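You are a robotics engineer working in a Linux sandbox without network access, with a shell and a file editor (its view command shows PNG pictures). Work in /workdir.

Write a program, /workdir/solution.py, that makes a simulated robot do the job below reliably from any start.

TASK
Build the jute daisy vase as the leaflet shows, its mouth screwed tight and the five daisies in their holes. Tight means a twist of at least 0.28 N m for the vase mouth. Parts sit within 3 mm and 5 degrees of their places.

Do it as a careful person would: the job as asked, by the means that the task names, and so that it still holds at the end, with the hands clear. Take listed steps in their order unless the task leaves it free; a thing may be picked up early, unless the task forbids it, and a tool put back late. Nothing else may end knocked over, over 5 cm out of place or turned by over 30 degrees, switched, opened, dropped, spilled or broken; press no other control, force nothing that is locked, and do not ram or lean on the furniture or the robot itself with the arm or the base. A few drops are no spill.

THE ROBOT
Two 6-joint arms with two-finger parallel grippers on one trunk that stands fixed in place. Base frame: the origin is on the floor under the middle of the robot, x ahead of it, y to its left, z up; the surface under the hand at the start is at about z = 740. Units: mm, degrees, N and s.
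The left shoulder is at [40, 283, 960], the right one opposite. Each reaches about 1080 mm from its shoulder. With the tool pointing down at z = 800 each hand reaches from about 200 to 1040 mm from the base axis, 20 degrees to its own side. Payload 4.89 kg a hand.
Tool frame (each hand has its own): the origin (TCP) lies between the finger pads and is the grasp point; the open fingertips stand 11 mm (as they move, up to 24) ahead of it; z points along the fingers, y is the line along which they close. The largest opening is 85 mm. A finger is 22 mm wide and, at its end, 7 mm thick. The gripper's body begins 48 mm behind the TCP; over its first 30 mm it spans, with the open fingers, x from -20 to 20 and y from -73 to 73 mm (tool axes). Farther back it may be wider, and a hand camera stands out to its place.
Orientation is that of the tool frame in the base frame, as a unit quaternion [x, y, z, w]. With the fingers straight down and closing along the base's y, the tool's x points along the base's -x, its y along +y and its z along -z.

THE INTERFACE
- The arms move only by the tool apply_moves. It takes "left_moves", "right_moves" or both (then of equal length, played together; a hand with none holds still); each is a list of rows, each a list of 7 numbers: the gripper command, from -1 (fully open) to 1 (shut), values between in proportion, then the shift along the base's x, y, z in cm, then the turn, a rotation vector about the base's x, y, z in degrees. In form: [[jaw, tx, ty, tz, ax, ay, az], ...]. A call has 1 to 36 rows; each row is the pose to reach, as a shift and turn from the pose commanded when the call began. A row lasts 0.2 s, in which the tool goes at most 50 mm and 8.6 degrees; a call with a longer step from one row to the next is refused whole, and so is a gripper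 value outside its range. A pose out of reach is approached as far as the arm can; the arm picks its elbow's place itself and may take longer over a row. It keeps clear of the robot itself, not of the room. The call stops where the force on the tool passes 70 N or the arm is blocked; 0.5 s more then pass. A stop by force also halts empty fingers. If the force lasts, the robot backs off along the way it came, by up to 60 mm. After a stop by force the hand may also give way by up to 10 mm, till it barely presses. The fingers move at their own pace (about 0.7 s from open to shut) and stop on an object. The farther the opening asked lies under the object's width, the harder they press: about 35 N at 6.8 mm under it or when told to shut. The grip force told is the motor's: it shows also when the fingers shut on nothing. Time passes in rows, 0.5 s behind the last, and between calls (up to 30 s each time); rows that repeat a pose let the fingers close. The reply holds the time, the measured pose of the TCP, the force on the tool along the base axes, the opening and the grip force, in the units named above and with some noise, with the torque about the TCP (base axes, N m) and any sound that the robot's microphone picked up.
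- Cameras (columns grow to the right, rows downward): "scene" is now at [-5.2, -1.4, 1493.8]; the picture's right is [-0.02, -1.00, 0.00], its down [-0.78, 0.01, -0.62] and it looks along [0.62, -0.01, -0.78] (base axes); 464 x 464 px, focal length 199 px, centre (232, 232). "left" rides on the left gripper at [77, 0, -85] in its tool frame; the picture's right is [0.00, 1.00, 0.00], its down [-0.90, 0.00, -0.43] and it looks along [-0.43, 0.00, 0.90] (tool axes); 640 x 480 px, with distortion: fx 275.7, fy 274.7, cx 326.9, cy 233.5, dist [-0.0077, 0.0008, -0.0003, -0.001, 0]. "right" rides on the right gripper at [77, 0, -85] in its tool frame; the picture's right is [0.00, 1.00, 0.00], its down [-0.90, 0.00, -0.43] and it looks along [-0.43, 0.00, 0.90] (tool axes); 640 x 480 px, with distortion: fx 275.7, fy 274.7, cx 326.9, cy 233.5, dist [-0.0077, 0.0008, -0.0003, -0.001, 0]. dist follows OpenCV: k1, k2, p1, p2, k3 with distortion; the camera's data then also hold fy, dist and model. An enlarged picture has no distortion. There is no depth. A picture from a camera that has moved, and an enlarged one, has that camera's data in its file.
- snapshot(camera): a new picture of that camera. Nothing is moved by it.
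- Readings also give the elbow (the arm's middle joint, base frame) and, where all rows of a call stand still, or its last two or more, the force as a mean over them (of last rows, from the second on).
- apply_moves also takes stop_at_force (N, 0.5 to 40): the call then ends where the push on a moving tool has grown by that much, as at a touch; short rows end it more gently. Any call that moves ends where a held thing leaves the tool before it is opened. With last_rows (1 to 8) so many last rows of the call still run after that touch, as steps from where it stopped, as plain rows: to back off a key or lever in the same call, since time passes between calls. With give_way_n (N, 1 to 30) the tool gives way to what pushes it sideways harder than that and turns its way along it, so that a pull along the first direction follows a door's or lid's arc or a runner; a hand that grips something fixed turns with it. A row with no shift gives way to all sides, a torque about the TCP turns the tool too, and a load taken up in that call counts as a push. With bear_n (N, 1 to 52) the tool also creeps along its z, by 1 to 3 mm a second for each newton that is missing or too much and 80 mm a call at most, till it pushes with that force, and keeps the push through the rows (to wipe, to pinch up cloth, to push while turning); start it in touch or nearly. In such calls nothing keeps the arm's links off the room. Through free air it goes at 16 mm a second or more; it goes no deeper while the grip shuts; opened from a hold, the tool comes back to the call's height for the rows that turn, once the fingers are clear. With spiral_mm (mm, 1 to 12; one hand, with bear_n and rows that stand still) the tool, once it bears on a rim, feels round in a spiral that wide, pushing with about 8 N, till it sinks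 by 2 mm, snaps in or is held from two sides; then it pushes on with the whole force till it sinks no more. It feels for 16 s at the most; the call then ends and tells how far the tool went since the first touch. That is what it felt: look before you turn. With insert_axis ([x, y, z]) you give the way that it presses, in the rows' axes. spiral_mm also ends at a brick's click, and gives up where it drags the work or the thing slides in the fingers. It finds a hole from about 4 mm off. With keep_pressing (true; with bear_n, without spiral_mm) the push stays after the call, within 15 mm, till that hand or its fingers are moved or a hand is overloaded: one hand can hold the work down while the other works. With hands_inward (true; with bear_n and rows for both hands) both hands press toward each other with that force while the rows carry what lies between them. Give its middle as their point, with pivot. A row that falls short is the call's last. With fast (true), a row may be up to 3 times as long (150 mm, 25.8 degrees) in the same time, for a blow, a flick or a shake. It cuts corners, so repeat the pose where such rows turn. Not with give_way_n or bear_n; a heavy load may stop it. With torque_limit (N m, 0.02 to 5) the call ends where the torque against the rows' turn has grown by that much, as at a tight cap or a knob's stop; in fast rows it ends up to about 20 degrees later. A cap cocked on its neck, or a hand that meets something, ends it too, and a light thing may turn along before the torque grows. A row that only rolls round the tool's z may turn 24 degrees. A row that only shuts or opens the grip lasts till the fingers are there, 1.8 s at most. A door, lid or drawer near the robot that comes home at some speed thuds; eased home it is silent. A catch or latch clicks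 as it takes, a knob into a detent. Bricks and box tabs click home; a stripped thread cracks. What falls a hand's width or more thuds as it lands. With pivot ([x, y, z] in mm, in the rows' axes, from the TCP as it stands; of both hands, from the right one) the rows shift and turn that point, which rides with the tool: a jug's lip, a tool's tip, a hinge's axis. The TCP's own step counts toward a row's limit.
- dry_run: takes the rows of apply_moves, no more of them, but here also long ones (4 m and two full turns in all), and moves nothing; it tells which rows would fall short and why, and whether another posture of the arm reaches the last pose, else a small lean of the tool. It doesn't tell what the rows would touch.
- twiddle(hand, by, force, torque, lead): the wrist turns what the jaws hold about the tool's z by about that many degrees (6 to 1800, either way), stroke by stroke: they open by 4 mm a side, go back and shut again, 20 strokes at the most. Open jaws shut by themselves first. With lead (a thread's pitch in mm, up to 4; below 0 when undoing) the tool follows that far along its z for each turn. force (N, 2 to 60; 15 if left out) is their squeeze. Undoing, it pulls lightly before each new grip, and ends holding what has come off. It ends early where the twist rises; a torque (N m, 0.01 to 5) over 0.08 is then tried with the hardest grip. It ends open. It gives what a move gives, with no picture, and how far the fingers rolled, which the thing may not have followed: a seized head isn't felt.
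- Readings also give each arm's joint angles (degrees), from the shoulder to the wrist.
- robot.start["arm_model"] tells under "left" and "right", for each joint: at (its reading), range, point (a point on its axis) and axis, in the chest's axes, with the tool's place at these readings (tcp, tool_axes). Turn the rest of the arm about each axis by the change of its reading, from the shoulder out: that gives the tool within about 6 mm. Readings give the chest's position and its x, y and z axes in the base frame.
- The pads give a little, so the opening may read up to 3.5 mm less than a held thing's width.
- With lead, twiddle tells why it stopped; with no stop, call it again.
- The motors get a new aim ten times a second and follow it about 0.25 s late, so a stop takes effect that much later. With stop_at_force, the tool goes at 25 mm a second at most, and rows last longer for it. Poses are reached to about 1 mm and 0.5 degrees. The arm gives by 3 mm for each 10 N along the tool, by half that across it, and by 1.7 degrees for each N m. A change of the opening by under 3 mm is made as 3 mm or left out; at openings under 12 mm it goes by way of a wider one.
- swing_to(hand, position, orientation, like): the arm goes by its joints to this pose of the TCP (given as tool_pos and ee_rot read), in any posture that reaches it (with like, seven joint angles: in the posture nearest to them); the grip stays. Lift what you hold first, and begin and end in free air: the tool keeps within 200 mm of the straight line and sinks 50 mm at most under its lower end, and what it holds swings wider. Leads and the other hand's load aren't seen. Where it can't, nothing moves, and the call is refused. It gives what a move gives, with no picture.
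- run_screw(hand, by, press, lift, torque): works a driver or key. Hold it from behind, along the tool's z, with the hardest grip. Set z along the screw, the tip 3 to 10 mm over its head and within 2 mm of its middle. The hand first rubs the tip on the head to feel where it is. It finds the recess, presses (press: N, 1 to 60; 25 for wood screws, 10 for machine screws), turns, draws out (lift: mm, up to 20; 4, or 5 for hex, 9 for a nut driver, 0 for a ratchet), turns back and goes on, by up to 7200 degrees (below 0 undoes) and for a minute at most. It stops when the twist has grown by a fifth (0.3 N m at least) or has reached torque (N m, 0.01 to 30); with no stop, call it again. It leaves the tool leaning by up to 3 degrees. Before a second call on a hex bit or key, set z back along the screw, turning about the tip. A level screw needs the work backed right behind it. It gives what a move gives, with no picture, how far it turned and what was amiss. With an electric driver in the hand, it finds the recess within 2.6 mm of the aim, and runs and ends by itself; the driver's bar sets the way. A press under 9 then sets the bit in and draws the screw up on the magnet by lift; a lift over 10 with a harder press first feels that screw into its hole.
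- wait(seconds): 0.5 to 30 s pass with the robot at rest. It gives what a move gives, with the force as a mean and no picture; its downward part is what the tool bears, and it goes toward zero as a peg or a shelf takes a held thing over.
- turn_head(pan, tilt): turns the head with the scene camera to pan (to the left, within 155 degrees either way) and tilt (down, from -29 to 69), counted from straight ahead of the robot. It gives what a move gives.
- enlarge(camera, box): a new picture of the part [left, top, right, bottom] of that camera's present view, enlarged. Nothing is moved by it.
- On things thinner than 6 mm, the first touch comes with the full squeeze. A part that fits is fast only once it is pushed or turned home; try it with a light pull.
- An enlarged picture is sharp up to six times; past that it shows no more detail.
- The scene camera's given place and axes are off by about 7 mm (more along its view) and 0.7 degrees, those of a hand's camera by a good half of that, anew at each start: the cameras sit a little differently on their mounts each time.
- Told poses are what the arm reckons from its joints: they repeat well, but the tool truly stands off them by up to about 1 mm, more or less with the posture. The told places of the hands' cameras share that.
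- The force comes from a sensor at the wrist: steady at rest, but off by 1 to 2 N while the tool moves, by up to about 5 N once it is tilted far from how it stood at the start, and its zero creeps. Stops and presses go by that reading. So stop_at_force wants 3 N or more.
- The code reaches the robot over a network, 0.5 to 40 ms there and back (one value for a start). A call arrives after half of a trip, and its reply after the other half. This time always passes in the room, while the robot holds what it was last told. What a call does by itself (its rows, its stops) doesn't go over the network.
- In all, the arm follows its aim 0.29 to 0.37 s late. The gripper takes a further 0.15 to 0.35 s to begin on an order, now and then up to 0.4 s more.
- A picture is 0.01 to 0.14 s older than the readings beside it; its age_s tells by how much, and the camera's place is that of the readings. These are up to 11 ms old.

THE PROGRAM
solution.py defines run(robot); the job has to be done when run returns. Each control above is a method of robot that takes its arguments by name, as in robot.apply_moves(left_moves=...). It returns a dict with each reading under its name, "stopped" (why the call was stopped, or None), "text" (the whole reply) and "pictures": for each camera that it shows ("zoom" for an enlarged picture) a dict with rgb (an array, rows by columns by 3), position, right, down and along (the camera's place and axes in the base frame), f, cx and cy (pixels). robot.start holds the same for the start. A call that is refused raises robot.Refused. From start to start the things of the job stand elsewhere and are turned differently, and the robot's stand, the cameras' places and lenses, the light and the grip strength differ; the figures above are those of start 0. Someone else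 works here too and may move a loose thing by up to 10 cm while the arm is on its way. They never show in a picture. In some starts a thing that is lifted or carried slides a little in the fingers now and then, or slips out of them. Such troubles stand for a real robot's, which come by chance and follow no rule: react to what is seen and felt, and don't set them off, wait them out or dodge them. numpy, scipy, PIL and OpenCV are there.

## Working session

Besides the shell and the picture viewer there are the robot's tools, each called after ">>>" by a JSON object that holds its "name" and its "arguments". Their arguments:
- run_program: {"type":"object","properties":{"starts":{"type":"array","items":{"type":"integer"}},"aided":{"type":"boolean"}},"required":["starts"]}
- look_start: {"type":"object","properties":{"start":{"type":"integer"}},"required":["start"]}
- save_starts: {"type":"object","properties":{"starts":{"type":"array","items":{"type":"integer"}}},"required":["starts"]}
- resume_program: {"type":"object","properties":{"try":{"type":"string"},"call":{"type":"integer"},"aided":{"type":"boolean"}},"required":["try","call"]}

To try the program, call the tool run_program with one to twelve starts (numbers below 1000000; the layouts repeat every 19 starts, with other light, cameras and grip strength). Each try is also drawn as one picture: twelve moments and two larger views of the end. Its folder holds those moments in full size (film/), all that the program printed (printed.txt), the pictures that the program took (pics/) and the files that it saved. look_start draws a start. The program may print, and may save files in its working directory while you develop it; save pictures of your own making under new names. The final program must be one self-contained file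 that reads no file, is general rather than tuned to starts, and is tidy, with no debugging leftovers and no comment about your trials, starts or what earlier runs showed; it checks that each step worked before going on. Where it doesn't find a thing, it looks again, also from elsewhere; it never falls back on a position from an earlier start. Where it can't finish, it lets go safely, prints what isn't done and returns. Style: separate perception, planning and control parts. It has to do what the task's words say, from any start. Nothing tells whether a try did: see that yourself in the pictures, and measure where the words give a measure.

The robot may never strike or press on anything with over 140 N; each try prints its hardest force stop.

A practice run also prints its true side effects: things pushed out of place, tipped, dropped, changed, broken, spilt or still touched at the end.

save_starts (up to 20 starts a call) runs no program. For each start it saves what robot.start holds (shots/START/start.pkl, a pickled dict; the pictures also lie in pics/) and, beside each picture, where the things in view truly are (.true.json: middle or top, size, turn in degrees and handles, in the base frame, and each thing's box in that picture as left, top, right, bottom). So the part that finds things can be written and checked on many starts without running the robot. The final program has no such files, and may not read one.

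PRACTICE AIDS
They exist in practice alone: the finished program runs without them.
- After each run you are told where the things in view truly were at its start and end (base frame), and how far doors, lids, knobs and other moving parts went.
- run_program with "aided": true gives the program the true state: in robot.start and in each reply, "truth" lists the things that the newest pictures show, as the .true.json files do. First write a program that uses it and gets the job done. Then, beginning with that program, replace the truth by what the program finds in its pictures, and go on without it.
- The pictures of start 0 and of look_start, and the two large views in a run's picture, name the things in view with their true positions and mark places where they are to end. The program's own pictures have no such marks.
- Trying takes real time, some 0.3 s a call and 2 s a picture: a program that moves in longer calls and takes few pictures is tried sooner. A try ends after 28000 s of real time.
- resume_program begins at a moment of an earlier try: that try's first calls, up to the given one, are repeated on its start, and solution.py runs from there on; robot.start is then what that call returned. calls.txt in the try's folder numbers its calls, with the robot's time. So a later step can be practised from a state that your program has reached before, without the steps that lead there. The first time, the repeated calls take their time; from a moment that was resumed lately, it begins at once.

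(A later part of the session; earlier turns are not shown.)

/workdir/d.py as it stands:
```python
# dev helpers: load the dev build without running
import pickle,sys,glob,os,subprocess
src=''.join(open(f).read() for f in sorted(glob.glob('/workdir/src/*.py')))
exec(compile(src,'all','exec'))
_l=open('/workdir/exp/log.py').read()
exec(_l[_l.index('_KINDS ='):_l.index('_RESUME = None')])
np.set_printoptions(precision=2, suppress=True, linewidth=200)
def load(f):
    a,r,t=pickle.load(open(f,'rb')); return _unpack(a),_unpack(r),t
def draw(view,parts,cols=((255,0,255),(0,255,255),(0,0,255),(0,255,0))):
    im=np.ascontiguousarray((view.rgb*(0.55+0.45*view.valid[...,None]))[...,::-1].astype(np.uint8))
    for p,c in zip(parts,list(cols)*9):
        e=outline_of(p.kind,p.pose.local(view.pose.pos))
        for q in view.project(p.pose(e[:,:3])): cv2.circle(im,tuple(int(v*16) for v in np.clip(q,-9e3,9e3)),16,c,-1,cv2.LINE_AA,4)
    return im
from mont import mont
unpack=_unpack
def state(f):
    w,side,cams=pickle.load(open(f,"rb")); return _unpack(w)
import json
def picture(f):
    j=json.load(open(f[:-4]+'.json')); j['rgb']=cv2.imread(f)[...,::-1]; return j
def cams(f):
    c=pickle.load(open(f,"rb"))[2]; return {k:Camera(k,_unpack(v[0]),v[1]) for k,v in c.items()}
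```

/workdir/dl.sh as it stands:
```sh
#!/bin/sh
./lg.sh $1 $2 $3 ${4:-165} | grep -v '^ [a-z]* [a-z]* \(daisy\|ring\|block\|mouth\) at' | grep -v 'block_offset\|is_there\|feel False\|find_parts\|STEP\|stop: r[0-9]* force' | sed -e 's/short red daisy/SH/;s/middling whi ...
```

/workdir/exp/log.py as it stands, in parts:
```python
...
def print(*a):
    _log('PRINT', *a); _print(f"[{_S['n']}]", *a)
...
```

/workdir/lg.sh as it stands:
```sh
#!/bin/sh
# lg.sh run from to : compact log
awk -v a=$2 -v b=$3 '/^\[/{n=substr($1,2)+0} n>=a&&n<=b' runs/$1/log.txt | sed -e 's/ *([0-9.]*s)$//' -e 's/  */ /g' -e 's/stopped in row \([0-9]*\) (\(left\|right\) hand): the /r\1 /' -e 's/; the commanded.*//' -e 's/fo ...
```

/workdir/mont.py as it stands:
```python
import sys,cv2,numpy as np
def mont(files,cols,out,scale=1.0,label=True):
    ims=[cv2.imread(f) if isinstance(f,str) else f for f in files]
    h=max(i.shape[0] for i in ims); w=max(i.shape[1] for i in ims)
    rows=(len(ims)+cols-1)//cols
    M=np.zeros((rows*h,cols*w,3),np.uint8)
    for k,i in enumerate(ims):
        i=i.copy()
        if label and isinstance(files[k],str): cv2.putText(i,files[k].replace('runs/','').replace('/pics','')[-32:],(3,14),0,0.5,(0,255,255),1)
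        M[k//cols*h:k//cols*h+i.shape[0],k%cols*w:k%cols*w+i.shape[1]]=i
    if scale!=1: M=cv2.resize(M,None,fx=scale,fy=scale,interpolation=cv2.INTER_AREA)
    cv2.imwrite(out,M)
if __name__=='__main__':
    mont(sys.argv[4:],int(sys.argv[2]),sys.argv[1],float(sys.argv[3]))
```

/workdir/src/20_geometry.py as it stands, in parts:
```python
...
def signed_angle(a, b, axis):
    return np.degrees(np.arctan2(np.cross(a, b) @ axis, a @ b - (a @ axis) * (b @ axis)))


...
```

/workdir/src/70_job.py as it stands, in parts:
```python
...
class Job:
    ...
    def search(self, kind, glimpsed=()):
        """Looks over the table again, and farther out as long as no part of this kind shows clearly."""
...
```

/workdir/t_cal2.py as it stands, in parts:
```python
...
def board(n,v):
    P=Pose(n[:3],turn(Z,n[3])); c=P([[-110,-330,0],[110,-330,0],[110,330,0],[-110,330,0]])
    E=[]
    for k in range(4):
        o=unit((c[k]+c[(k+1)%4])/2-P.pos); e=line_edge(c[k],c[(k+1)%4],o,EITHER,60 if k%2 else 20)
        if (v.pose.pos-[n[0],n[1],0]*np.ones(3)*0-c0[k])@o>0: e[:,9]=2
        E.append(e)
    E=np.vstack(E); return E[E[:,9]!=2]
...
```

>>> {"name": "run_program", "arguments": {"starts": [19,20,21,22,23,24,25,26,31,33,34,37], "aided": true}}

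```text
start 19: the program ran to its end; ended at 748 s after 435 calls; force stops 0; side effects: none; picture: runs/036_start19/film.png
truly, at the start (base frame, mm): green wound ring middle [570.0, 66.0, 758.0], turned -9.0 degrees; cream wound ring middle [702.0, 185.0, 758.0], turned 89.0 degrees; red wound ring middle [595.0, 287.0, 758.0], turned -134.0 degrees; beige wound ring middle [769.0, 263.0, 758.0], turned -133.0 degrees; purple wound ring middle [750.0, 343.0, 758.0], turned -89.0 degrees; five-hole stem block middle [570.0, -192.0, 762.0], turned -164.0 degrees; short twine daisy middle [743.0, -328.0, 749.0], turned 133.0 degrees; short twine daisy middle [771.0, 28.0, 764.0], turned -154.0 degrees; middling twine daisy middle [764.0, -63.0, 788.0], turned -104.0 degrees; middling twine daisy middle [697.0, -204.0, 758.0], turned 3.0 degrees; tall twine daisy middle [729.0, -145.0, 803.0], turned -90.0 degrees; vase mouth middle [579.0, -42.0, 764.0], turned 10.0 degrees; vase foot middle [675.0, 55.0, 812.0], turned -90.0 degrees; project board middle [675.0, 55.0, 756.0], turned -90.0 degrees; vase leaflet middle [942.0, 172.0, 873.0], turned -94.0 degrees
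truly, at the end (base frame, mm): green wound ring middle [674.0, 55.0, 774.0], turned -9.0 degrees; cream wound ring middle [675.0, 55.0, 793.0], turned 68.0 degrees; red wound ring middle [675.0, 55.0, 812.0], turned -165.0 degrees; beige wound ring middle [675.0, 55.0, 831.0], turned -165.0 degrees; purple wound ring middle [675.0, 56.0, 850.0], turned -125.0 degrees; five-hole stem block middle [676.0, 55.0, 889.0], turned 178.0 degrees; short twine daisy middle [674.0, 36.0, 908.0], turned -105.0 degrees; short twine daisy middle [677.0, 75.0, 908.0], turned -152.0 degrees; middling twine daisy middle [657.0, 57.0, 919.0], turned 162.0 degrees; middling twine daisy middle [696.0, 56.0, 919.0], turned 142.0 degrees; tall twine daisy middle [675.0, 57.0, 931.0], turned -40.0 degrees; vase mouth middle [675.0, 55.0, 875.0], turned -52.0 degrees
[209] The mouth is tight: it bore 0.73 N m.
[434] The vase is built.

start 20: the program ran to its end; ended at 707 s after 422 calls; force stops 0; side effects: none; picture: runs/036_start20/film.png
truly, at the start (base frame, mm): green wound ring middle [641.0, 265.0, 758.0], turned 101.0 degrees; cream wound ring middle [813.0, 134.0, 758.0], turned -165.0 degrees; red wound ring middle [783.0, 366.0, 758.0], turned -129.0 degrees; beige wound ring middle [765.0, 255.0, 758.0], turned -90.0 degrees; purple wound ring middle [742.0, 448.0, 749.0], turned -175.0 degrees; five-hole stem block middle [667.0, -188.0, 762.0], turned -23.0 degrees; short twine daisy middle [636.0, 27.0, 764.0], turned -21.0 degrees; short twine daisy middle [743.0, -92.0, 764.0], turned 175.0 degrees; middling twine daisy middle [843.0, 200.0, 753.0], turned 161.0 degrees; middling twine daisy middle [791.0, -330.0, 749.0], turned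 178.0 degrees; tall twine daisy middle [868.0, -72.0, 757.0], turned -132.0 degrees; vase mouth middle [675.0, -60.0, 764.0], turned -90.0 degrees; vase foot middle [725.0, 55.0, 812.0], turned -90.0 degrees; project board middle [725.0, 55.0, 756.0], turned -90.0 degrees
truly, at the end (base frame, mm): green wound ring middle [725.0, 55.0, 774.0], turned 73.0 degrees; cream wound ring middle [725.0, 55.0, 793.0], turned -150.0 degrees; red wound ring middle [725.0, 55.0, 812.0], turned -157.0 degrees; beige wound ring middle [725.0, 55.0, 831.0], turned -120.0 degrees; purple wound ring middle [725.0, 55.0, 850.0], turned 140.0 degrees; five-hole stem block middle [724.0, 55.0, 889.0], turned 0.0 degrees; short twine daisy middle [724.0, 75.0, 908.0], turned 165.0 degrees; short twine daisy middle [725.0, 36.0, 908.0], turned 169.0 degrees; middling twine daisy middle [706.0, 53.0, 919.0], turned 31.0 degrees; middling twine daisy middle [743.0, 56.0, 919.0], turned 177.0 degrees; tall twine daisy middle [725.0, 57.0, 931.0], turned -92.0 degrees; vase mouth middle [725.0, 55.0, 875.0], turned -151.0 degrees
[55] cream ring: it has been moved; looking again.
[233] The mouth is tight: it bore 0.87 N m.
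[421] The vase is built.

start 21: the program ran to its end; ended at 696 s after 432 calls; force stops 0; side effects: none; picture: runs/036_start21/film.png
truly, at the start (base frame, mm): green wound ring middle [674.0, 236.0, 758.0], turned -16.0 degrees; cream wound ring middle [875.0, 95.0, 758.0], turned 83.0 degrees; red wound ring middle [747.0, 358.0, 758.0], turned -23.0 degrees; beige wound ring middle [775.0, 245.0, 758.0], turned -170.0 degrees; purple wound ring middle [725.0, 165.0, 758.0], turned -90.0 degrees; five-hole stem block middle [675.0, 88.0, 762.0], turned 49.0 degrees; short twine daisy middle [732.0, -45.0, 764.0], turned 26.0 degrees; short twine daisy middle [860.0, 172.0, 764.0], turned 151.0 degrees; middling twine daisy middle [770.0, -122.0, 758.0], turned -169.0 degrees; middling twine daisy middle [863.0, -312.0, 753.0], turned 166.0 degrees; tall twine daisy middle [921.0, -127.0, 752.0], turned -36.0 degrees; vase mouth middle [794.0, -285.0, 761.0], turned -2.0 degrees; vase foot middle [775.0, 55.0, 812.0], turned -90.0 degrees; project board middle [775.0, 55.0, 756.0], turned -90.0 degrees
truly, at the end (base frame, mm): green wound ring middle [775.0, 55.0, 774.0], turned -29.0 degrees; cream wound ring middle [775.0, 55.0, 793.0], turned 75.0 degrees; red wound ring middle [775.0, 56.0, 812.0], turned -50.0 degrees; beige wound ring middle [775.0, 55.0, 831.0], turned 169.0 degrees; purple wound ring middle [774.0, 55.0, 850.0], turned -113.0 degrees; five-hole stem block middle [775.0, 54.0, 889.0], turned -1.0 degrees; short twine daisy middle [795.0, 55.0, 908.0], turned 167.0 degrees; short twine daisy middle [756.0, 54.0, 908.0], turned 34.0 degrees; middling twine daisy middle [774.0, 75.0, 919.0], turned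 -168.0 degrees; middling twine daisy middle [776.0, 34.0, 919.0], turned -52.0 degrees; tall twine daisy middle [775.0, 53.0, 931.0], turned -2.0 degrees; vase mouth middle [775.0, 55.0, 875.0], turned -34.0 degrees
[206] The mouth is tight: it bore 0.89 N m.
[320] middling white daisy: it is not where it was; looking again.
[431] The vase is built.

start 22: the program ran to its end; ended at 761 s after 448 calls; force stops 0; side effects: none; picture: runs/036_start22/film.png
truly, at the start (base frame, mm): green wound ring middle [524.0, 130.0, 758.0], turned 74.0 degrees; cream wound ring middle [608.0, -154.0, 758.0], turned 27.0 degrees; red wound ring middle [633.0, 239.0, 758.0], turned -136.0 degrees; beige wound ring middle [665.0, 155.0, 758.0], turned -90.0 degrees; purple wound ring middle [718.0, 228.0, 758.0], turned 87.0 degrees; five-hole stem block middle [616.0, -281.0, 762.0], turned -68.0 degrees; short twine daisy middle [543.0, -238.0, 764.0], turned 95.0 degrees; short twine daisy middle [768.0, -18.0, 749.0], turned -85.0 degrees; middling twine daisy middle [767.0, -90.0, 779.0], turned -102.0 degrees; middling twine daisy middle [709.0, -398.0, 749.0], turned 72.0 degrees; tall twine daisy middle [729.0, -94.0, 761.0], turned -171.0 degrees; vase mouth middle [619.0, -433.0, 755.0], turned -71.0 degrees; vase foot middle [625.0, -45.0, 812.0], turned -90.0 degrees; project board middle [625.0, -45.0, 756.0], turned -90.0 degrees
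truly, at the end (base frame, mm): green wound ring middle [624.0, -45.0, 774.0], turned 50.0 degrees; cream wound ring middle [625.0, -45.0, 793.0], turned 31.0 degrees; red wound ring middle [625.0, -45.0, 812.0], turned -172.0 degrees; beige wound ring middle [625.0, -45.0, 831.0], turned -114.0 degrees; purple wound ring middle [625.0, -45.0, 850.0], turned 60.0 degrees; five-hole stem block middle [624.0, -45.0, 889.0], turned 0.0 degrees; short twine daisy middle [624.0, -25.0, 908.0], turned 165.0 degrees; short twine daisy middle [625.0, -65.0, 908.0], turned 31.0 degrees; middling twine daisy middle [605.0, -44.0, 919.0], turned 165.0 degrees; middling twine daisy middle [645.0, -44.0, 919.0], turned -171.0 degrees; tall twine daisy middle [624.0, -47.0, 931.0], turned 3.0 degrees; vase mouth middle [625.0, -45.0, 875.0], turned -112.0 degrees
[35] green ring: it slipped out of the fingers; looking again.
[235] The mouth is tight: it bore 0.82 N m.
[447] The vase is built.

start 23: the program ran to its end; ended at 728 s after 489 calls; force stops 0; side effects: none; picture: runs/036_start23/film.png
truly, at the start (base frame, mm): green wound ring middle [660.0, 381.0, 758.0], turned -33.0 degrees; cream wound ring middle [720.0, 201.0, 758.0], turned 122.0 degrees; red wound ring middle [547.0, 319.0, 758.0], turned -69.0 degrees; beige wound ring middle [665.0, 305.0, 758.0], turned -90.0 degrees; purple wound ring middle [538.0, 172.0, 758.0], turned -121.0 degrees; five-hole stem block middle [617.0, -251.0, 757.0], turned -102.0 degrees; short twine daisy middle [737.0, -193.0, 754.0], turned 127.0 degrees; short twine daisy middle [771.0, 221.0, 768.0], turned -101.0 degrees; middling twine daisy middle [759.0, 28.0, 753.0], turned -137.0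 degrees; middling twine daisy middle [698.0, -280.0, 749.0], turned -85.0 degrees; tall twine daisy middle [623.0, -18.0, 761.0], turned 19.0 degrees; vase mouth middle [555.0, 1.0, 764.0], turned 115.0 degrees; vase foot middle [625.0, 105.0, 812.0], turned -90.0 degrees; project board middle [625.0, 105.0, 756.0], turned -90.0 degrees
truly, at the end (base frame, mm): green wound ring middle [624.0, 105.0, 774.0], turned -69.0 degrees; cream wound ring middle [624.0, 105.0, 793.0], turned 107.0 degrees; red wound ring middle [624.0, 105.0, 812.0], turned -104.0 degrees; beige wound ring middle [624.0, 105.0, 831.0], turned -115.0 degrees; purple wound ring middle [625.0, 105.0, 850.0], turned -131.0 degrees; five-hole stem block middle [625.0, 105.0, 889.0], turned -90.0 degrees; short twine daisy middle [624.0, 85.0, 908.0], turned 108.0 degrees; short twine daisy middle [626.0, 125.0, 908.0], turned 15.0 degrees; middling twine daisy middle [606.0, 104.0, 919.0], turned -54.0 degrees; middling twine daisy middle [646.0, 104.0, 919.0], turned -15.0 degrees; tall twine daisy middle [625.0, 108.0, 931.0], turned -133.0 degrees; vase mouth middle [625.0, 105.0, 875.0], turned 53.0 degrees
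[199] The mouth is tight: it bore 0.77 N m.
[488] The vase is built.

start 24: the program ran to its end; ended at 924 s after 569 calls; force stops 0; side effects: none; picture: runs/036_start24/film.png
truly, at the start (base frame, mm): green wound ring middle [734.0, 354.0, 758.0], turned -56.0 degrees; cream wound ring middle [866.0, 245.0, 758.0], turned 167.0 degrees; red wound ring middle [868.0, 388.0, 758.0], turned -5.0 degrees; beige wound ring middle [867.0, 122.0, 758.0], turned 41.0 degrees; purple wound ring middle [749.0, 212.0, 758.0], turned 171.0 degrees; five-hole stem block middle [897.0, -180.0, 759.0], turned 11.0 degrees; short twine daisy middle [671.0, 147.0, 764.0], turned 120.0 degrees; short twine daisy middle [797.0, -100.0, 764.0], turned -170.0 degrees; middling twine daisy middle [870.0, 54.0, 755.0], turned -99.0 degrees; middling twine daisy middle [796.0, -271.0, 749.0], turned 31.0 degrees; tall twine daisy middle [913.0, -92.0, 752.0], turned -38.0 degrees; vase mouth middle [666.0, 17.0, 764.0], turned 63.0 degrees; vase foot middle [775.0, 105.0, 812.0], turned -90.0 degrees; project board middle [775.0, 105.0, 756.0], turned -90.0 degrees
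truly, at the end (base frame, mm): green wound ring middle [774.0, 105.0, 774.0], turned -83.0 degrees; cream wound ring middle [774.0, 105.0, 793.0], turned 150.0 degrees; red wound ring middle [775.0, 105.0, 812.0], turned -36.0 degrees; beige wound ring middle [775.0, 105.0, 831.0], turned 29.0 degrees; purple wound ring middle [775.0, 105.0, 850.0], turned 128.0 degrees; five-hole stem block middle [775.0, 106.0, 889.0], turned 0.0 degrees; short twine daisy middle [774.0, 125.0, 908.0], turned -5.0 degrees; short twine daisy middle [775.0, 86.0, 908.0], turned 13.0 degrees; middling twine daisy middle [757.0, 107.0, 919.0], turned 96.0 degrees; middling twine daisy middle [794.0, 106.0, 919.0], turned -173.0 degrees; tall twine daisy middle [775.0, 104.0, 931.0], turned 157.0 degrees; vase mouth middle [775.0, 105.0, 875.0], turned 1.0 degrees
[226] The mouth is tight: it bore 0.90 N m.
[251] stem block: it does not sit in its place; looking again.
[427] middling white daisy: it slipped out of the fingers; looking again.
[509] tall pink daisy: it slipped out of the fingers; looking again.
[568] The vase is built.

start 25: the program ran to its end; ended at 631 s after 399 calls; force stops 0; side effects: none; picture: runs/036_start25/film.png
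truly, at the start (base frame, mm): green wound ring middle [750.0, 433.0, 758.0], turned 76.0 degrees; cream wound ring middle [710.0, 248.0, 758.0], turned 170.0 degrees; red wound ring middle [570.0, 224.0, 758.0], turned -81.0 degrees; beige wound ring middle [666.0, 338.0, 758.0], turned 12.0 degrees; purple wound ring middle [578.0, 305.0, 758.0], turned 88.0 degrees; five-hole stem block middle [603.0, -93.0, 762.0], turned -83.0 degrees; short twine daisy middle [691.0, -135.0, 764.0], turned -154.0 degrees; short twine daisy middle [693.0, 68.0, 764.0], turned -14.0 degrees; middling twine daisy middle [787.0, 60.0, 754.0], turned -152.0 degrees; middling twine daisy middle [590.0, 100.0, 758.0], turned -166.0 degrees; tall twine daisy middle [786.0, 185.0, 757.0], turned -19.0 degrees; vase mouth middle [558.0, -15.0, 762.0], turned -90.0 degrees; vase foot middle [675.0, 155.0, 812.0], turned -90.0 degrees; project board middle [675.0, 155.0, 756.0], turned -90.0 degrees
truly, at the end (base frame, mm): green wound ring middle [675.0, 155.0, 774.0], turned 54.0 degrees; cream wound ring middle [675.0, 156.0, 793.0], turned 149.0 degrees; red wound ring middle [675.0, 155.0, 812.0], turned -90.0 degrees; beige wound ring middle [675.0, 155.0, 831.0], turned -13.0 degrees; purple wound ring middle [675.0, 156.0, 850.0], turned 64.0 degrees; five-hole stem block middle [675.0, 155.0, 889.0], turned -94.0 degrees; short twine daisy middle [672.0, 136.0, 908.0], turned 161.0 degrees; short twine daisy middle [677.0, 175.0, 908.0], turned -18.0 degrees; middling twine daisy middle [655.0, 155.0, 919.0], turned 10.0 degrees; middling twine daisy middle [695.0, 155.0, 919.0], turned -17.0 degrees; tall twine daisy middle [675.0, 153.0, 931.0], turned -4.0 degrees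; vase mouth middle [675.0, 155.0, 875.0], turned -149.0 degrees
[200] The mouth is tight: it bore 1.06 N m.
[398] The vase is built.

start 26: the program ran to its end; ended at 651 s after 390 calls; force stops 0; side effects: none; picture: runs/036_start26/film.png
truly, at the start (base frame, mm): green wound ring middle [678.0, 147.0, 758.0], turned 21.0 degrees; cream wound ring middle [756.0, 94.0, 758.0], turned -4.0 degrees; red wound ring middle [734.0, 319.0, 758.0], turned -132.0 degrees; beige wound ring middle [789.0, 184.0, 758.0], turned -172.0 degrees; purple wound ring middle [632.0, 64.0, 758.0], turned 2.0 degrees; five-hole stem block middle [641.0, -215.0, 762.0], turned 116.0 degrees; short twine daisy middle [838.0, -407.0, 768.0], turned -25.0 degrees; short twine daisy middle [825.0, 35.0, 755.0], turned -121.0 degrees; middling twine daisy middle [811.0, -95.0, 758.0], turned 162.0 degrees; middling twine daisy middle [845.0, -275.0, 753.0], turned 37.0 degrees; tall twine daisy middle [755.0, -212.0, 774.0], turned -107.0 degrees; vase mouth middle [642.0, -113.0, 764.0], turned -113.0 degrees; vase foot middle [725.0, 5.0, 812.0], turned -90.0 degrees; project board middle [725.0, 5.0, 756.0], turned -90.0 degrees
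truly, at the end (base frame, mm): green wound ring middle [724.0, 6.0, 774.0], turned 4.0 degrees; cream wound ring middle [725.0, 5.0, 793.0], turned -13.0 degrees; red wound ring middle [725.0, 6.0, 812.0], turned -161.0 degrees; beige wound ring middle [725.0, 6.0, 831.0], turned 166.0 degrees; purple wound ring middle [725.0, 5.0, 850.0], turned -12.0 degrees; five-hole stem block middle [725.0, 5.0, 889.0], turned 89.0 degrees; short twine daisy middle [724.0, -15.0, 908.0], turned 77.0 degrees; short twine daisy middle [725.0, 24.0, 908.0], turned 111.0 degrees; middling twine daisy middle [744.0, 6.0, 919.0], turned 156.0 degrees; middling twine daisy middle [705.0, 7.0, 919.0], turned 145.0 degrees; tall twine daisy middle [724.0, 7.0, 931.0], turned 169.0 degrees; vase mouth middle [725.0, 5.0, 875.0], turned -178.0 degrees
[205] The mouth is tight: it bore 0.88 N m.
[389] The vase is built.

start 31: the program ran to its end; ended at 537 s after 282 calls; force stops 0; side effects: none; picture: runs/036_start31/film.png
truly, at the start (base frame, mm): green wound ring middle [639.0, 297.0, 758.0], turned -55.0 degrees; cream wound ring middle [728.0, 212.0, 758.0], turned 23.0 degrees; red wound ring middle [798.0, 358.0, 758.0], turned -48.0 degrees; beige wound ring middle [814.0, 248.0, 758.0], turned 14.0 degrees; purple wound ring middle [626.0, 112.0, 758.0], turned 114.0 degrees; five-hole stem block middle [606.0, -130.0, 760.0], turned 55.0 degrees; short twine daisy middle [724.0, -170.0, 764.0], turned -82.0 degrees; short twine daisy middle [757.0, 4.0, 764.0], turned -177.0 degrees; middling twine daisy middle [840.0, 55.0, 753.0], turned 44.0 degrees; middling twine daisy middle [836.0, -151.0, 753.0], turned 126.0 degrees; tall twine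 daisy middle [763.0, -74.0, 775.0], turned -79.0 degrees; vase mouth middle [746.0, -243.0, 760.0], turned -62.0 degrees; vase foot middle [725.0, 105.0, 812.0], turned -90.0 degrees
truly, at the end (base frame, mm): green wound ring middle [725.0, 105.0, 774.0], turned -70.0 degrees; cream wound ring middle [726.0, 105.0, 793.0], turned 10.0 degrees; red wound ring middle [725.0, 106.0, 812.0], turned -76.0 degrees; beige wound ring middle [725.0, 105.0, 831.0], turned -5.0 degrees; purple wound ring middle [724.0, 105.0, 850.0], turned 102.0 degrees; five-hole stem block middle [725.0, 104.0, 889.0], turned 0.0 degrees; short twine daisy middle [725.0, 84.0, 908.0], turned -20.0 degrees; short twine daisy middle [755.0, 0.0, 758.0], turned -179.0 degrees; middling twine daisy middle [840.0, 55.0, 753.0], turned 44.0 degrees; middling twine daisy middle [837.0, -153.0, 753.0], turned 126.0 degrees; tall twine daisy middle [763.0, -73.0, 775.0], turned -84.0 degrees; vase mouth middle [725.0, 105.0, 875.0], turned -103.0 degrees
[212] The mouth is tight: it bore 0.82 N m.
[277] short red daisy: there is no free way; looking again.
[277] short red daisy: there is no free way; looking again.
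[277] short red daisy: there is no free way; looking again.
[277] short red daisy: there is no free way; looking again.
[277] short red daisy: there is no free way; looking again.
[277] short red daisy: there is no free way; looking again.
[277] short red daisy: there is no free way; looking again.
[277] short red daisy: there is no free way; looking again.
[277] short red daisy: there is no free way; looking again.
[277] short red daisy: there is no free way; looking again.
[277] short red daisy: there is no free way; looking again.
[277] short red daisy: there is no free way; looking again.
[277] short red daisy: there is no free way; looking again.
[277] short red daisy: there is no free way; looking again.
[277] short red daisy: there is no free way; looking again.
[277] short red daisy: there is no free way; looking again.
[277] short red daisy: there is no free way; looking again.
[277] short red daisy: there is no free way; looking again.
[277] short red daisy: there is no free way; looking again.
[277] Stopped, as the short red daisy could not be built in. Not built in: short red daisy, middling white daisy, middling white daisy, tall pink daisy.

start 33: the program ran to its end; ended at 658 s after 390 calls; force stops 0; side effects: none; picture: runs/036_start33/film.png
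truly, at the start (base frame, mm): green wound ring middle [681.0, 135.0, 758.0], turned -155.0 degrees; cream wound ring middle [819.0, 86.0, 758.0], turned -101.0 degrees; red wound ring middle [694.0, 255.0, 758.0], turned 145.0 degrees; beige wound ring middle [825.0, -16.0, 758.0], turned 8.0 degrees; purple wound ring middle [801.0, 258.0, 758.0], turned -23.0 degrees; five-hole stem block middle [629.0, -146.0, 762.0], turned -115.0 degrees; short twine daisy middle [725.0, -350.0, 763.0], turned -147.0 degrees; short twine daisy middle [779.0, -149.0, 780.0], turned -90.0 degrees; middling twine daisy middle [723.0, -140.0, 758.0], turned -39.0 degrees; middling twine daisy middle [830.0, -379.0, 753.0], turned -13.0 degrees; tall twine daisy middle [779.0, -245.0, 803.0], turned -90.0 degrees; vase mouth middle [635.0, -34.0, 764.0], turned -84.0 degrees; vase foot middle [725.0, -45.0, 812.0], turned -90.0 degrees; project board middle [725.0, -45.0, 756.0], turned -90.0 degrees
truly, at the end (base frame, mm): green wound ring middle [725.0, -45.0, 774.0], turned -166.0 degrees; cream wound ring middle [725.0, -44.0, 793.0], turned -115.0 degrees; red wound ring middle [725.0, -45.0, 812.0], turned 132.0 degrees; beige wound ring middle [725.0, -45.0, 831.0], turned 5.0 degrees; purple wound ring middle [725.0, -45.0, 850.0], turned -46.0 degrees; five-hole stem block middle [725.0, -45.0, 889.0], turned -91.0 degrees; short twine daisy middle [725.0, -65.0, 908.0], turned 171.0 degrees; short twine daisy middle [725.0, -25.0, 908.0], turned 166.0 degrees; middling twine daisy middle [746.0, -44.0, 919.0], turned -167.0 degrees; middling twine daisy middle [705.0, -46.0, 919.0], turned 137.0 degrees; tall twine daisy middle [725.0, -47.0, 931.0], turned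 -36.0 degrees; vase mouth middle [725.0, -45.0, 875.0], turned -168.0 degrees
truly, parts that move: light switch rocker turns from -7 (shut) to 7 (open) degrees: 7 at the start, 7 to 7 on the way, 7 at the end
[205] The mouth is tight: it bore 0.81 N m.
[389] The vase is built.

start 34: the program ran to its end; ended at 732 s after 439 calls; force stops 0; side effects: none; picture: runs/036_start34/film.png
truly, at the start (base frame, mm): green wound ring middle [616.0, 108.0, 758.0], turned 1.0 degrees; cream wound ring middle [824.0, 82.0, 758.0], turned 15.0 degrees; red wound ring middle [604.0, 293.0, 756.0], turned 91.0 degrees; beige wound ring middle [765.0, 255.0, 758.0], turned -90.0 degrees; purple wound ring middle [792.0, 326.0, 758.0], turned -124.0 degrees; five-hole stem block middle [661.0, -192.0, 762.0], turned 93.0 degrees; short twine daisy middle [706.0, -288.0, 753.0], turned -6.0 degrees; short twine daisy middle [780.0, -50.0, 779.0], turned -90.0 degrees; middling twine daisy middle [833.0, -61.0, 753.0], turned 136.0 degrees; middling twine daisy middle [783.0, -285.0, 753.0], turned -53.0 degrees; tall twine daisy middle [751.0, -157.0, 774.0], turned -116.0 degrees; vase mouth middle [682.0, -42.0, 764.0], turned 169.0 degrees; vase foot middle [725.0, 55.0, 812.0], turned -90.0 degrees; project board middle [725.0, 55.0, 756.0], turned -90.0 degrees
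truly, at the end (base frame, mm): green wound ring middle [725.0, 56.0, 774.0], turned -2.0 degrees; cream wound ring middle [726.0, 55.0, 793.0], turned 6.0 degrees; red wound ring middle [726.0, 55.0, 812.0], turned 56.0 degrees; beige wound ring middle [725.0, 55.0, 831.0], turned -115.0 degrees; purple wound ring middle [725.0, 55.0, 850.0], turned -167.0 degrees; five-hole stem block middle [725.0, 54.0, 889.0], turned 88.0 degrees; short twine daisy middle [725.0, 36.0, 908.0], turned -54.0 degrees; short twine daisy middle [725.0, 73.0, 908.0], turned -22.0 degrees; middling twine daisy middle [706.0, 56.0, 919.0], turned 161.0 degrees; middling twine daisy middle [746.0, 54.0, 919.0], turned 172.0 degrees; tall twine daisy middle [724.0, 56.0, 931.0], turned 170.0 degrees; vase mouth middle [725.0, 55.0, 875.0], turned 108.0 degrees
[80] red ring: it has been moved; looking again.
[261] The mouth is tight: it bore 0.71 N m.
[438] The vase is built.

start 37: the program ran to its end; ended at 781 s after 437 calls; force stops 0; side effects: none; picture: runs/036_start37/film.png
truly, at the start (base frame, mm): green wound ring middle [743.0, 142.0, 758.0], turned 25.0 degrees; cream wound ring middle [876.0, 218.0, 758.0], turned 92.0 degrees; red wound ring middle [675.0, 273.0, 758.0], turned 123.0 degrees; beige wound ring middle [865.0, 89.0, 758.0], turned 86.0 degrees; purple wound ring middle [684.0, 24.0, 758.0], turned 73.0 degrees; five-hole stem block middle [739.0, -145.0, 762.0], turned 148.0 degrees; short twine daisy middle [873.0, -261.0, 764.0], turned -169.0 degrees; short twine daisy middle [875.0, 15.0, 756.0], turned 36.0 degrees; middling twine daisy middle [898.0, -66.0, 754.0], turned -65.0 degrees; middling twine daisy middle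 [667.0, -200.0, 754.0], turned 101.0 degrees; tall twine daisy middle [799.0, -43.0, 761.0], turned 128.0 degrees; vase mouth middle [725.0, -60.0, 764.0], turned -90.0 degrees; vase foot middle [775.0, 55.0, 812.0], turned -90.0 degrees; project board middle [775.0, 55.0, 756.0], turned -90.0 degrees
truly, at the end (base frame, mm): green wound ring middle [774.0, 55.0, 774.0], turned 25.0 degrees; cream wound ring middle [775.0, 55.0, 793.0], turned 83.0 degrees; red wound ring middle [775.0, 55.0, 812.0], turned 100.0 degrees; beige wound ring middle [775.0, 55.0, 831.0], turned 132.0 degrees; purple wound ring middle [774.0, 55.0, 850.0], turned 67.0 degrees; five-hole stem block middle [775.0, 54.0, 889.0], turned 92.0 degrees; short twine daisy middle [776.0, 35.0, 908.0], turned 170.0 degrees; short twine daisy middle [774.0, 73.0, 908.0], turned -32.0 degrees; middling twine daisy middle [757.0, 55.0, 919.0], turned 167.0 degrees; middling twine daisy middle [796.0, 56.0, 919.0], turned 167.0 degrees; tall twine daisy middle [776.0, 56.0, 931.0], turned 141.0 degrees; vase mouth middle [774.0, 55.0, 875.0], turned 177.0 degrees
[197] The mouth is tight: it bore 0.72 N m.
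[238] short red daisy: the fingers did not close on it; looking again.
[436] The vase is built.
```

```bash
cd /workdir; ./dl.sh 036_start31 262 278 200 | uniq | head -24; echo; ./lg.sh 036_start24 238 285 200 | grep -v '^ [a-z]* [a-z]* daisy at' | head -40; echo; grep -h 'fit_built stem\|fit_held stem' runs/036*/log.txt | sed -e 's/  */ /g;s/stem block at [^]]*\]//;s/ slid.*turned/ turned/;s/ off .*//' | cut -c1-130
```

```text
[265 462] fit_planted SH at [725.06 84.35 931.98] tilt 3.9 score 0.66 err [-0.45 1.89 0.04] tt 3 off [0.69 -2.48 -0.52]
[265 462] pm SH side 1 builds False slant 90 lean 60 w 9.0 cost 9.0
[269 476] refit SH at [755.7 28.5 762.62] tilt 89.2 score 0.78 err [0.33 0.56 -1.71] tt 90 moved 1.1
[269 476] pm SH side 1 builds False slant 90 lean 60 w 9.0 cost 8.8
[275 487] grip True gap 7.3 of 9.0 squeeze 24.2
[277 491] PRINT SH: there is no free way; looking again.
[277 491] PRINT Stopped, as the SH could not be built in. Not built in: short red daisy, MI, middling white daisy, TA.
[278 524] feel True left [0. -0.3 41.3] F [1.4 -3.1 1.8] gap 6.8 sq 23.7

[238 411] feel False left [0.49 -0.41 0.78] F [0.6 -0.4 0.5] gap 66.5 sq 0.0
[240 414] grip True gap 49.9 of 50.3 squeeze 21.9
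[243 419] fit_base right vase mouth shift [0.55 0.83 0.] score 0.58
[243 419] fit_held stem block at [830.39 124.6 918.01] tilt 0.3 score 0.98 err [0.39 0.6 -2.99] tt 0 yaw 0.0 slid [-0.3 -0.48 -0.09] turned [0.12 -0.11 0.01]
[245 422] feel False left [-0.38 0.49 -0.3] F [1.2 0.3 -0.1] gap 49.9 sq 22.3
[246 423] feel False left [0. -0.1 -0.3] F [1.5 0.7 0.1] gap 49.9 sq 22.2
[247 424] feel False left [0.22 0.39 -0.5] F [0.5 0.1 0.1] gap 49.9 sq 22.4
[251 427] fit_built stem block at [774.75 106.23 885.7] tilt 0.2 score 0.76 err [0.75 1.23 -3.3] tt 0 yaw -1.0 off [-0.13 0.39 -3.3]
[251 427] PRINT stem block: it does not sit in its place; looking again.
[258 432] fit_built stem block at [773.88 105.71 885.46] tilt 0.3 score 0.73 err [-0.12 0.71 -3.54] tt 0 yaw -1.0 off [-1. -0.13 -3.54]
[258 432] fit_caught stem block at [773.85 105.7 885.49] tilt 0.4 score 0.69 err [-0.15 0.7 -3.51] tt 0 yaw -1.0
[275 462] find_parts 
[275 462] STEP stem block
[275 462] plan_move stem block side 1 builds True slant 0 lean 0 w 50.3 cost 2.8
[279 491] refit stem block at [773.77 105.54 887.36] tilt 0.0 score 0.92 err [-0.23 0.54 -1.64] tt 0 yaw -1.0 moved 1.9
[279 491] plan_move stem block side 1 builds True slant 0 lean 0 w 50.3 cost 1.7
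[282 494] is_there True 0.94
[283 497] feel False left [-0.06 0.44 -0.2] F [-0.1 0.5 0.6] gap 66.5 sq 0.0
[285 500] grip True gap 49.9 of 50.3 squeeze 21.7

[225 415] fit_held  tilt 0.4 score 0.93 err [ 0.08 0.05 -0.76] true tilt 0 yaw -180.0 turned [0.21 0.07 0.06] (0.0s)
[233 423] fit_built  tilt 0.6 score 0.96 err [ 1.19 -0.17 -1.89] true tilt 0 yaw -180.0
[250 458] fit_held  tilt 0.1 score 0.99 err [-0.03 0.08 -1.03] true tilt 0 yaw 0.0 turned [0.03 0.01 0.2 ] (0.0s)
[258 465] fit_built  tilt 0.0 score 0.80 err [-0.31 0.28 -1.02] true tilt 0 yaw 0.0
[222 404] fit_held  tilt 0.3 score 0.90 err [ 0.03 -0.28 -0.43] true tilt 0 yaw 0.0 turned [0. 0.13 0.05] (0.0s)
[230 413] fit_built  tilt 0.3 score 0.61 err [ 0.08 -0.56 -0.82] true tilt 0 yaw 0.0
[251 464] fit_held  tilt 0.2 score 0.99 err [ 0.21 -0.6 -0.11] true tilt 0 yaw 0.0 turned [-0.16 -0.09 -0.16] (0.0s)
[259 472] fit_built  tilt 0.9 score 0.98 err [-1. -1.74 0.8 ] true tilt 0 yaw 0.0
[216 386] fit_held  tilt 0.4 score 0.98 err [-0.59 -0.5 -0.17] true tilt 0 yaw -90.0 turned [-0.2 -0.07 -0.01] (0.0s)
[224 394] fit_built  tilt 0.2 score 0.98 err [-0.45 -0.91 -0.98] true tilt 0 yaw -90.0
[243 419] fit_held  tilt 0.3 score 0.98 err [ 0.39 0.6 -2.99] true tilt 0 yaw 0.0 turned [ 0.12 -0.11 0.01] (0.0s)
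[251 427] fit_built  tilt 0.2 score 0.76 err [ 0.75 1.23 -3.3 ] true tilt 0 yaw -1.0
[258 432] fit_built  tilt 0.3 score 0.73 err [-0.12 0.71 -3.54] true tilt 0 yaw -1.0
[288 503] fit_held  tilt 0.4 score 0.96 err [-0.85 0.19 -0.66] true tilt 0 yaw 0.0 turned [ 0.06 0.23 -0.17] (0.0s)
[296 511] fit_built  tilt 0.2 score 0.70 err [-0.25 0.41 -1.32] true tilt 0 yaw 0.0
[216 383] fit_held  tilt 0.5 score 1.00 err [-1.42 -1.19 0.42] true tilt 0 yaw -90.0 turned [-0.06 0.02 -0. ] (0.0s)
[224 391] fit_built  tilt 0.3 score 0.79 err [-0.12 -0.41 -0.04] true tilt 0 yaw -90.0
[222 405] fit_held  tilt 0.3 score 0.94 err [-1.12 1.48 0.36] true tilt 0 yaw 90.0 turned [-0.11 0.06 -0.06] (0.0s)
[230 414] fit_built  tilt 0.3 score 0.97 err [-0.98 1.38 -1. ] true tilt 0 yaw 90.0
[228 406] fit_held  tilt 0.7 score 0.96 err [-0.51 0.92 -0.49] true tilt 0 yaw 0.0 turned [0.03 0.51 0.08] (0.0s)
[236 414] fit_built  tilt 1.2 score 0.88 err [-0.65 1.03 -0.54] true tilt 0 yaw 0.0
[221 427] fit_held  tilt 0.1 score 0.94 err [-0.69 0.36 -0.87] true tilt 0 yaw -90.0 turned [-0.08 0.07 -0.05] (0.0s)
[229 436] fit_built  tilt 0.1 score 0.49 err [-0.81 0.7 -0.84] true tilt 0 yaw -90.0
[278 511] fit_held  tilt 0.3 score 0.97 err [-0.54 -1.7 -0.24] true tilt 0 yaw 90.0 turned [ 0.03 -0.03 -0.11] (0.0s)
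[286 519] fit_built  tilt 0.1 score 0.91 err [-0.04 -1.57 -0.38] true tilt 0 yaw 90.0
[214 403] fit_held  tilt 0.4 score 0.97 err [ 0.16 -0.17 -0.32] true tilt 0 yaw 90.0 turned [-0.01 -0.43 -0.1 ] (0.0s)
[222 412] fit_built  tilt 0.1 score 0.58 err [-0.02 -0.05 -0.58] true tilt 0 yaw 90.0
```

```bash
cd /workdir && export OMP_NUM_THREADS=1 && cat > t.py <<'E'
from d import *
import re
for r in sorted(glob.glob('runs/036*')):
    seq=[]
    for f in sorted(glob.glob(r+'/d*_fit_*.pkl'),key=lambda f:int(re.search(r'(\d+)\.pkl',f).group(1))):
        if not re.search('fit_built|fit_planted|fit_held',f): continue
        a,res,t=pickle.load(open(f,'rb'))
        b=[x for x in t if x['name'].startswith('five')]
        if b and b[0]['centre'][2]>880:
            y=int((b[0]['yaw']+45)%90-45)
            tag={'fit_built':'B','fit_planted':'P','fit_held':'H','fit_held_daisy':''}[re.search(r'_(fit_[a-z_]+)\d',f).group(1)]
            if tag=='B' or tag=='H':
                p=unpack(res); tag+='(%.1f)'%((signed_angle(X,p.pose.rot[:,0],Z)+45)%90-45)
            if tag: seq.append(f'{tag}{y}')
    w=state(sorted(glob.glob(r+'/s*.pkl'))[-1])
    print(r[5:],'board yaw %.2f'%signed_angle(X,w.board.rot[:,0],Z),' '.join(seq))
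E
python3 t.py
```

```text
036_start19 board yaw -0.05 H(0.2)0 B(0.2)0 P0 P0 P-2 P-2 P-2
036_start20 board yaw -0.01 H(-0.3)0 B(0.2)0 P0 P0 P1 P0 P0
036_start21 board yaw 0.07 H(0.1)0 B(0.1)0 P0 P-1 P-1 P-1 P-1
036_start22 board yaw -0.02 H(-0.0)0 B(-0.0)0 P0 P0 P0 P0 P0
036_start23 board yaw 0.13 H(0.1)0 B(0.1)0 P0 P0 P0 P0 P0
036_start24 board yaw -0.27 H(-0.3)0 B(-0.5)-1 B(-0.6)-1 H(0.0)0 B(-0.5)0 P-1 P-1 P0 P0 P0 P0 P0
036_start25 board yaw -0.04 H(0.1)0 B(0.1)0 P0 P0 P-2 P-2 P-4
036_start26 board yaw -0.04 H(-0.2)0 B(-0.3)0 P0 P0 P0 P-1 P-1
036_start31 board yaw 0.05 H(0.2)0 B(0.1)0 P0
036_start33 board yaw 0.04 H(0.2)0 B(0.2)0 P0 P0 P-1 P-1 P-1
036_start34 board yaw 0.11 H(0.1)0 B(-0.0)0 P0 P-2 P-1 P-1 P-2
036_start37 board yaw 0.03 H(0.1)0 B(0.2)0 P0 P0 P0 P1 P2
```

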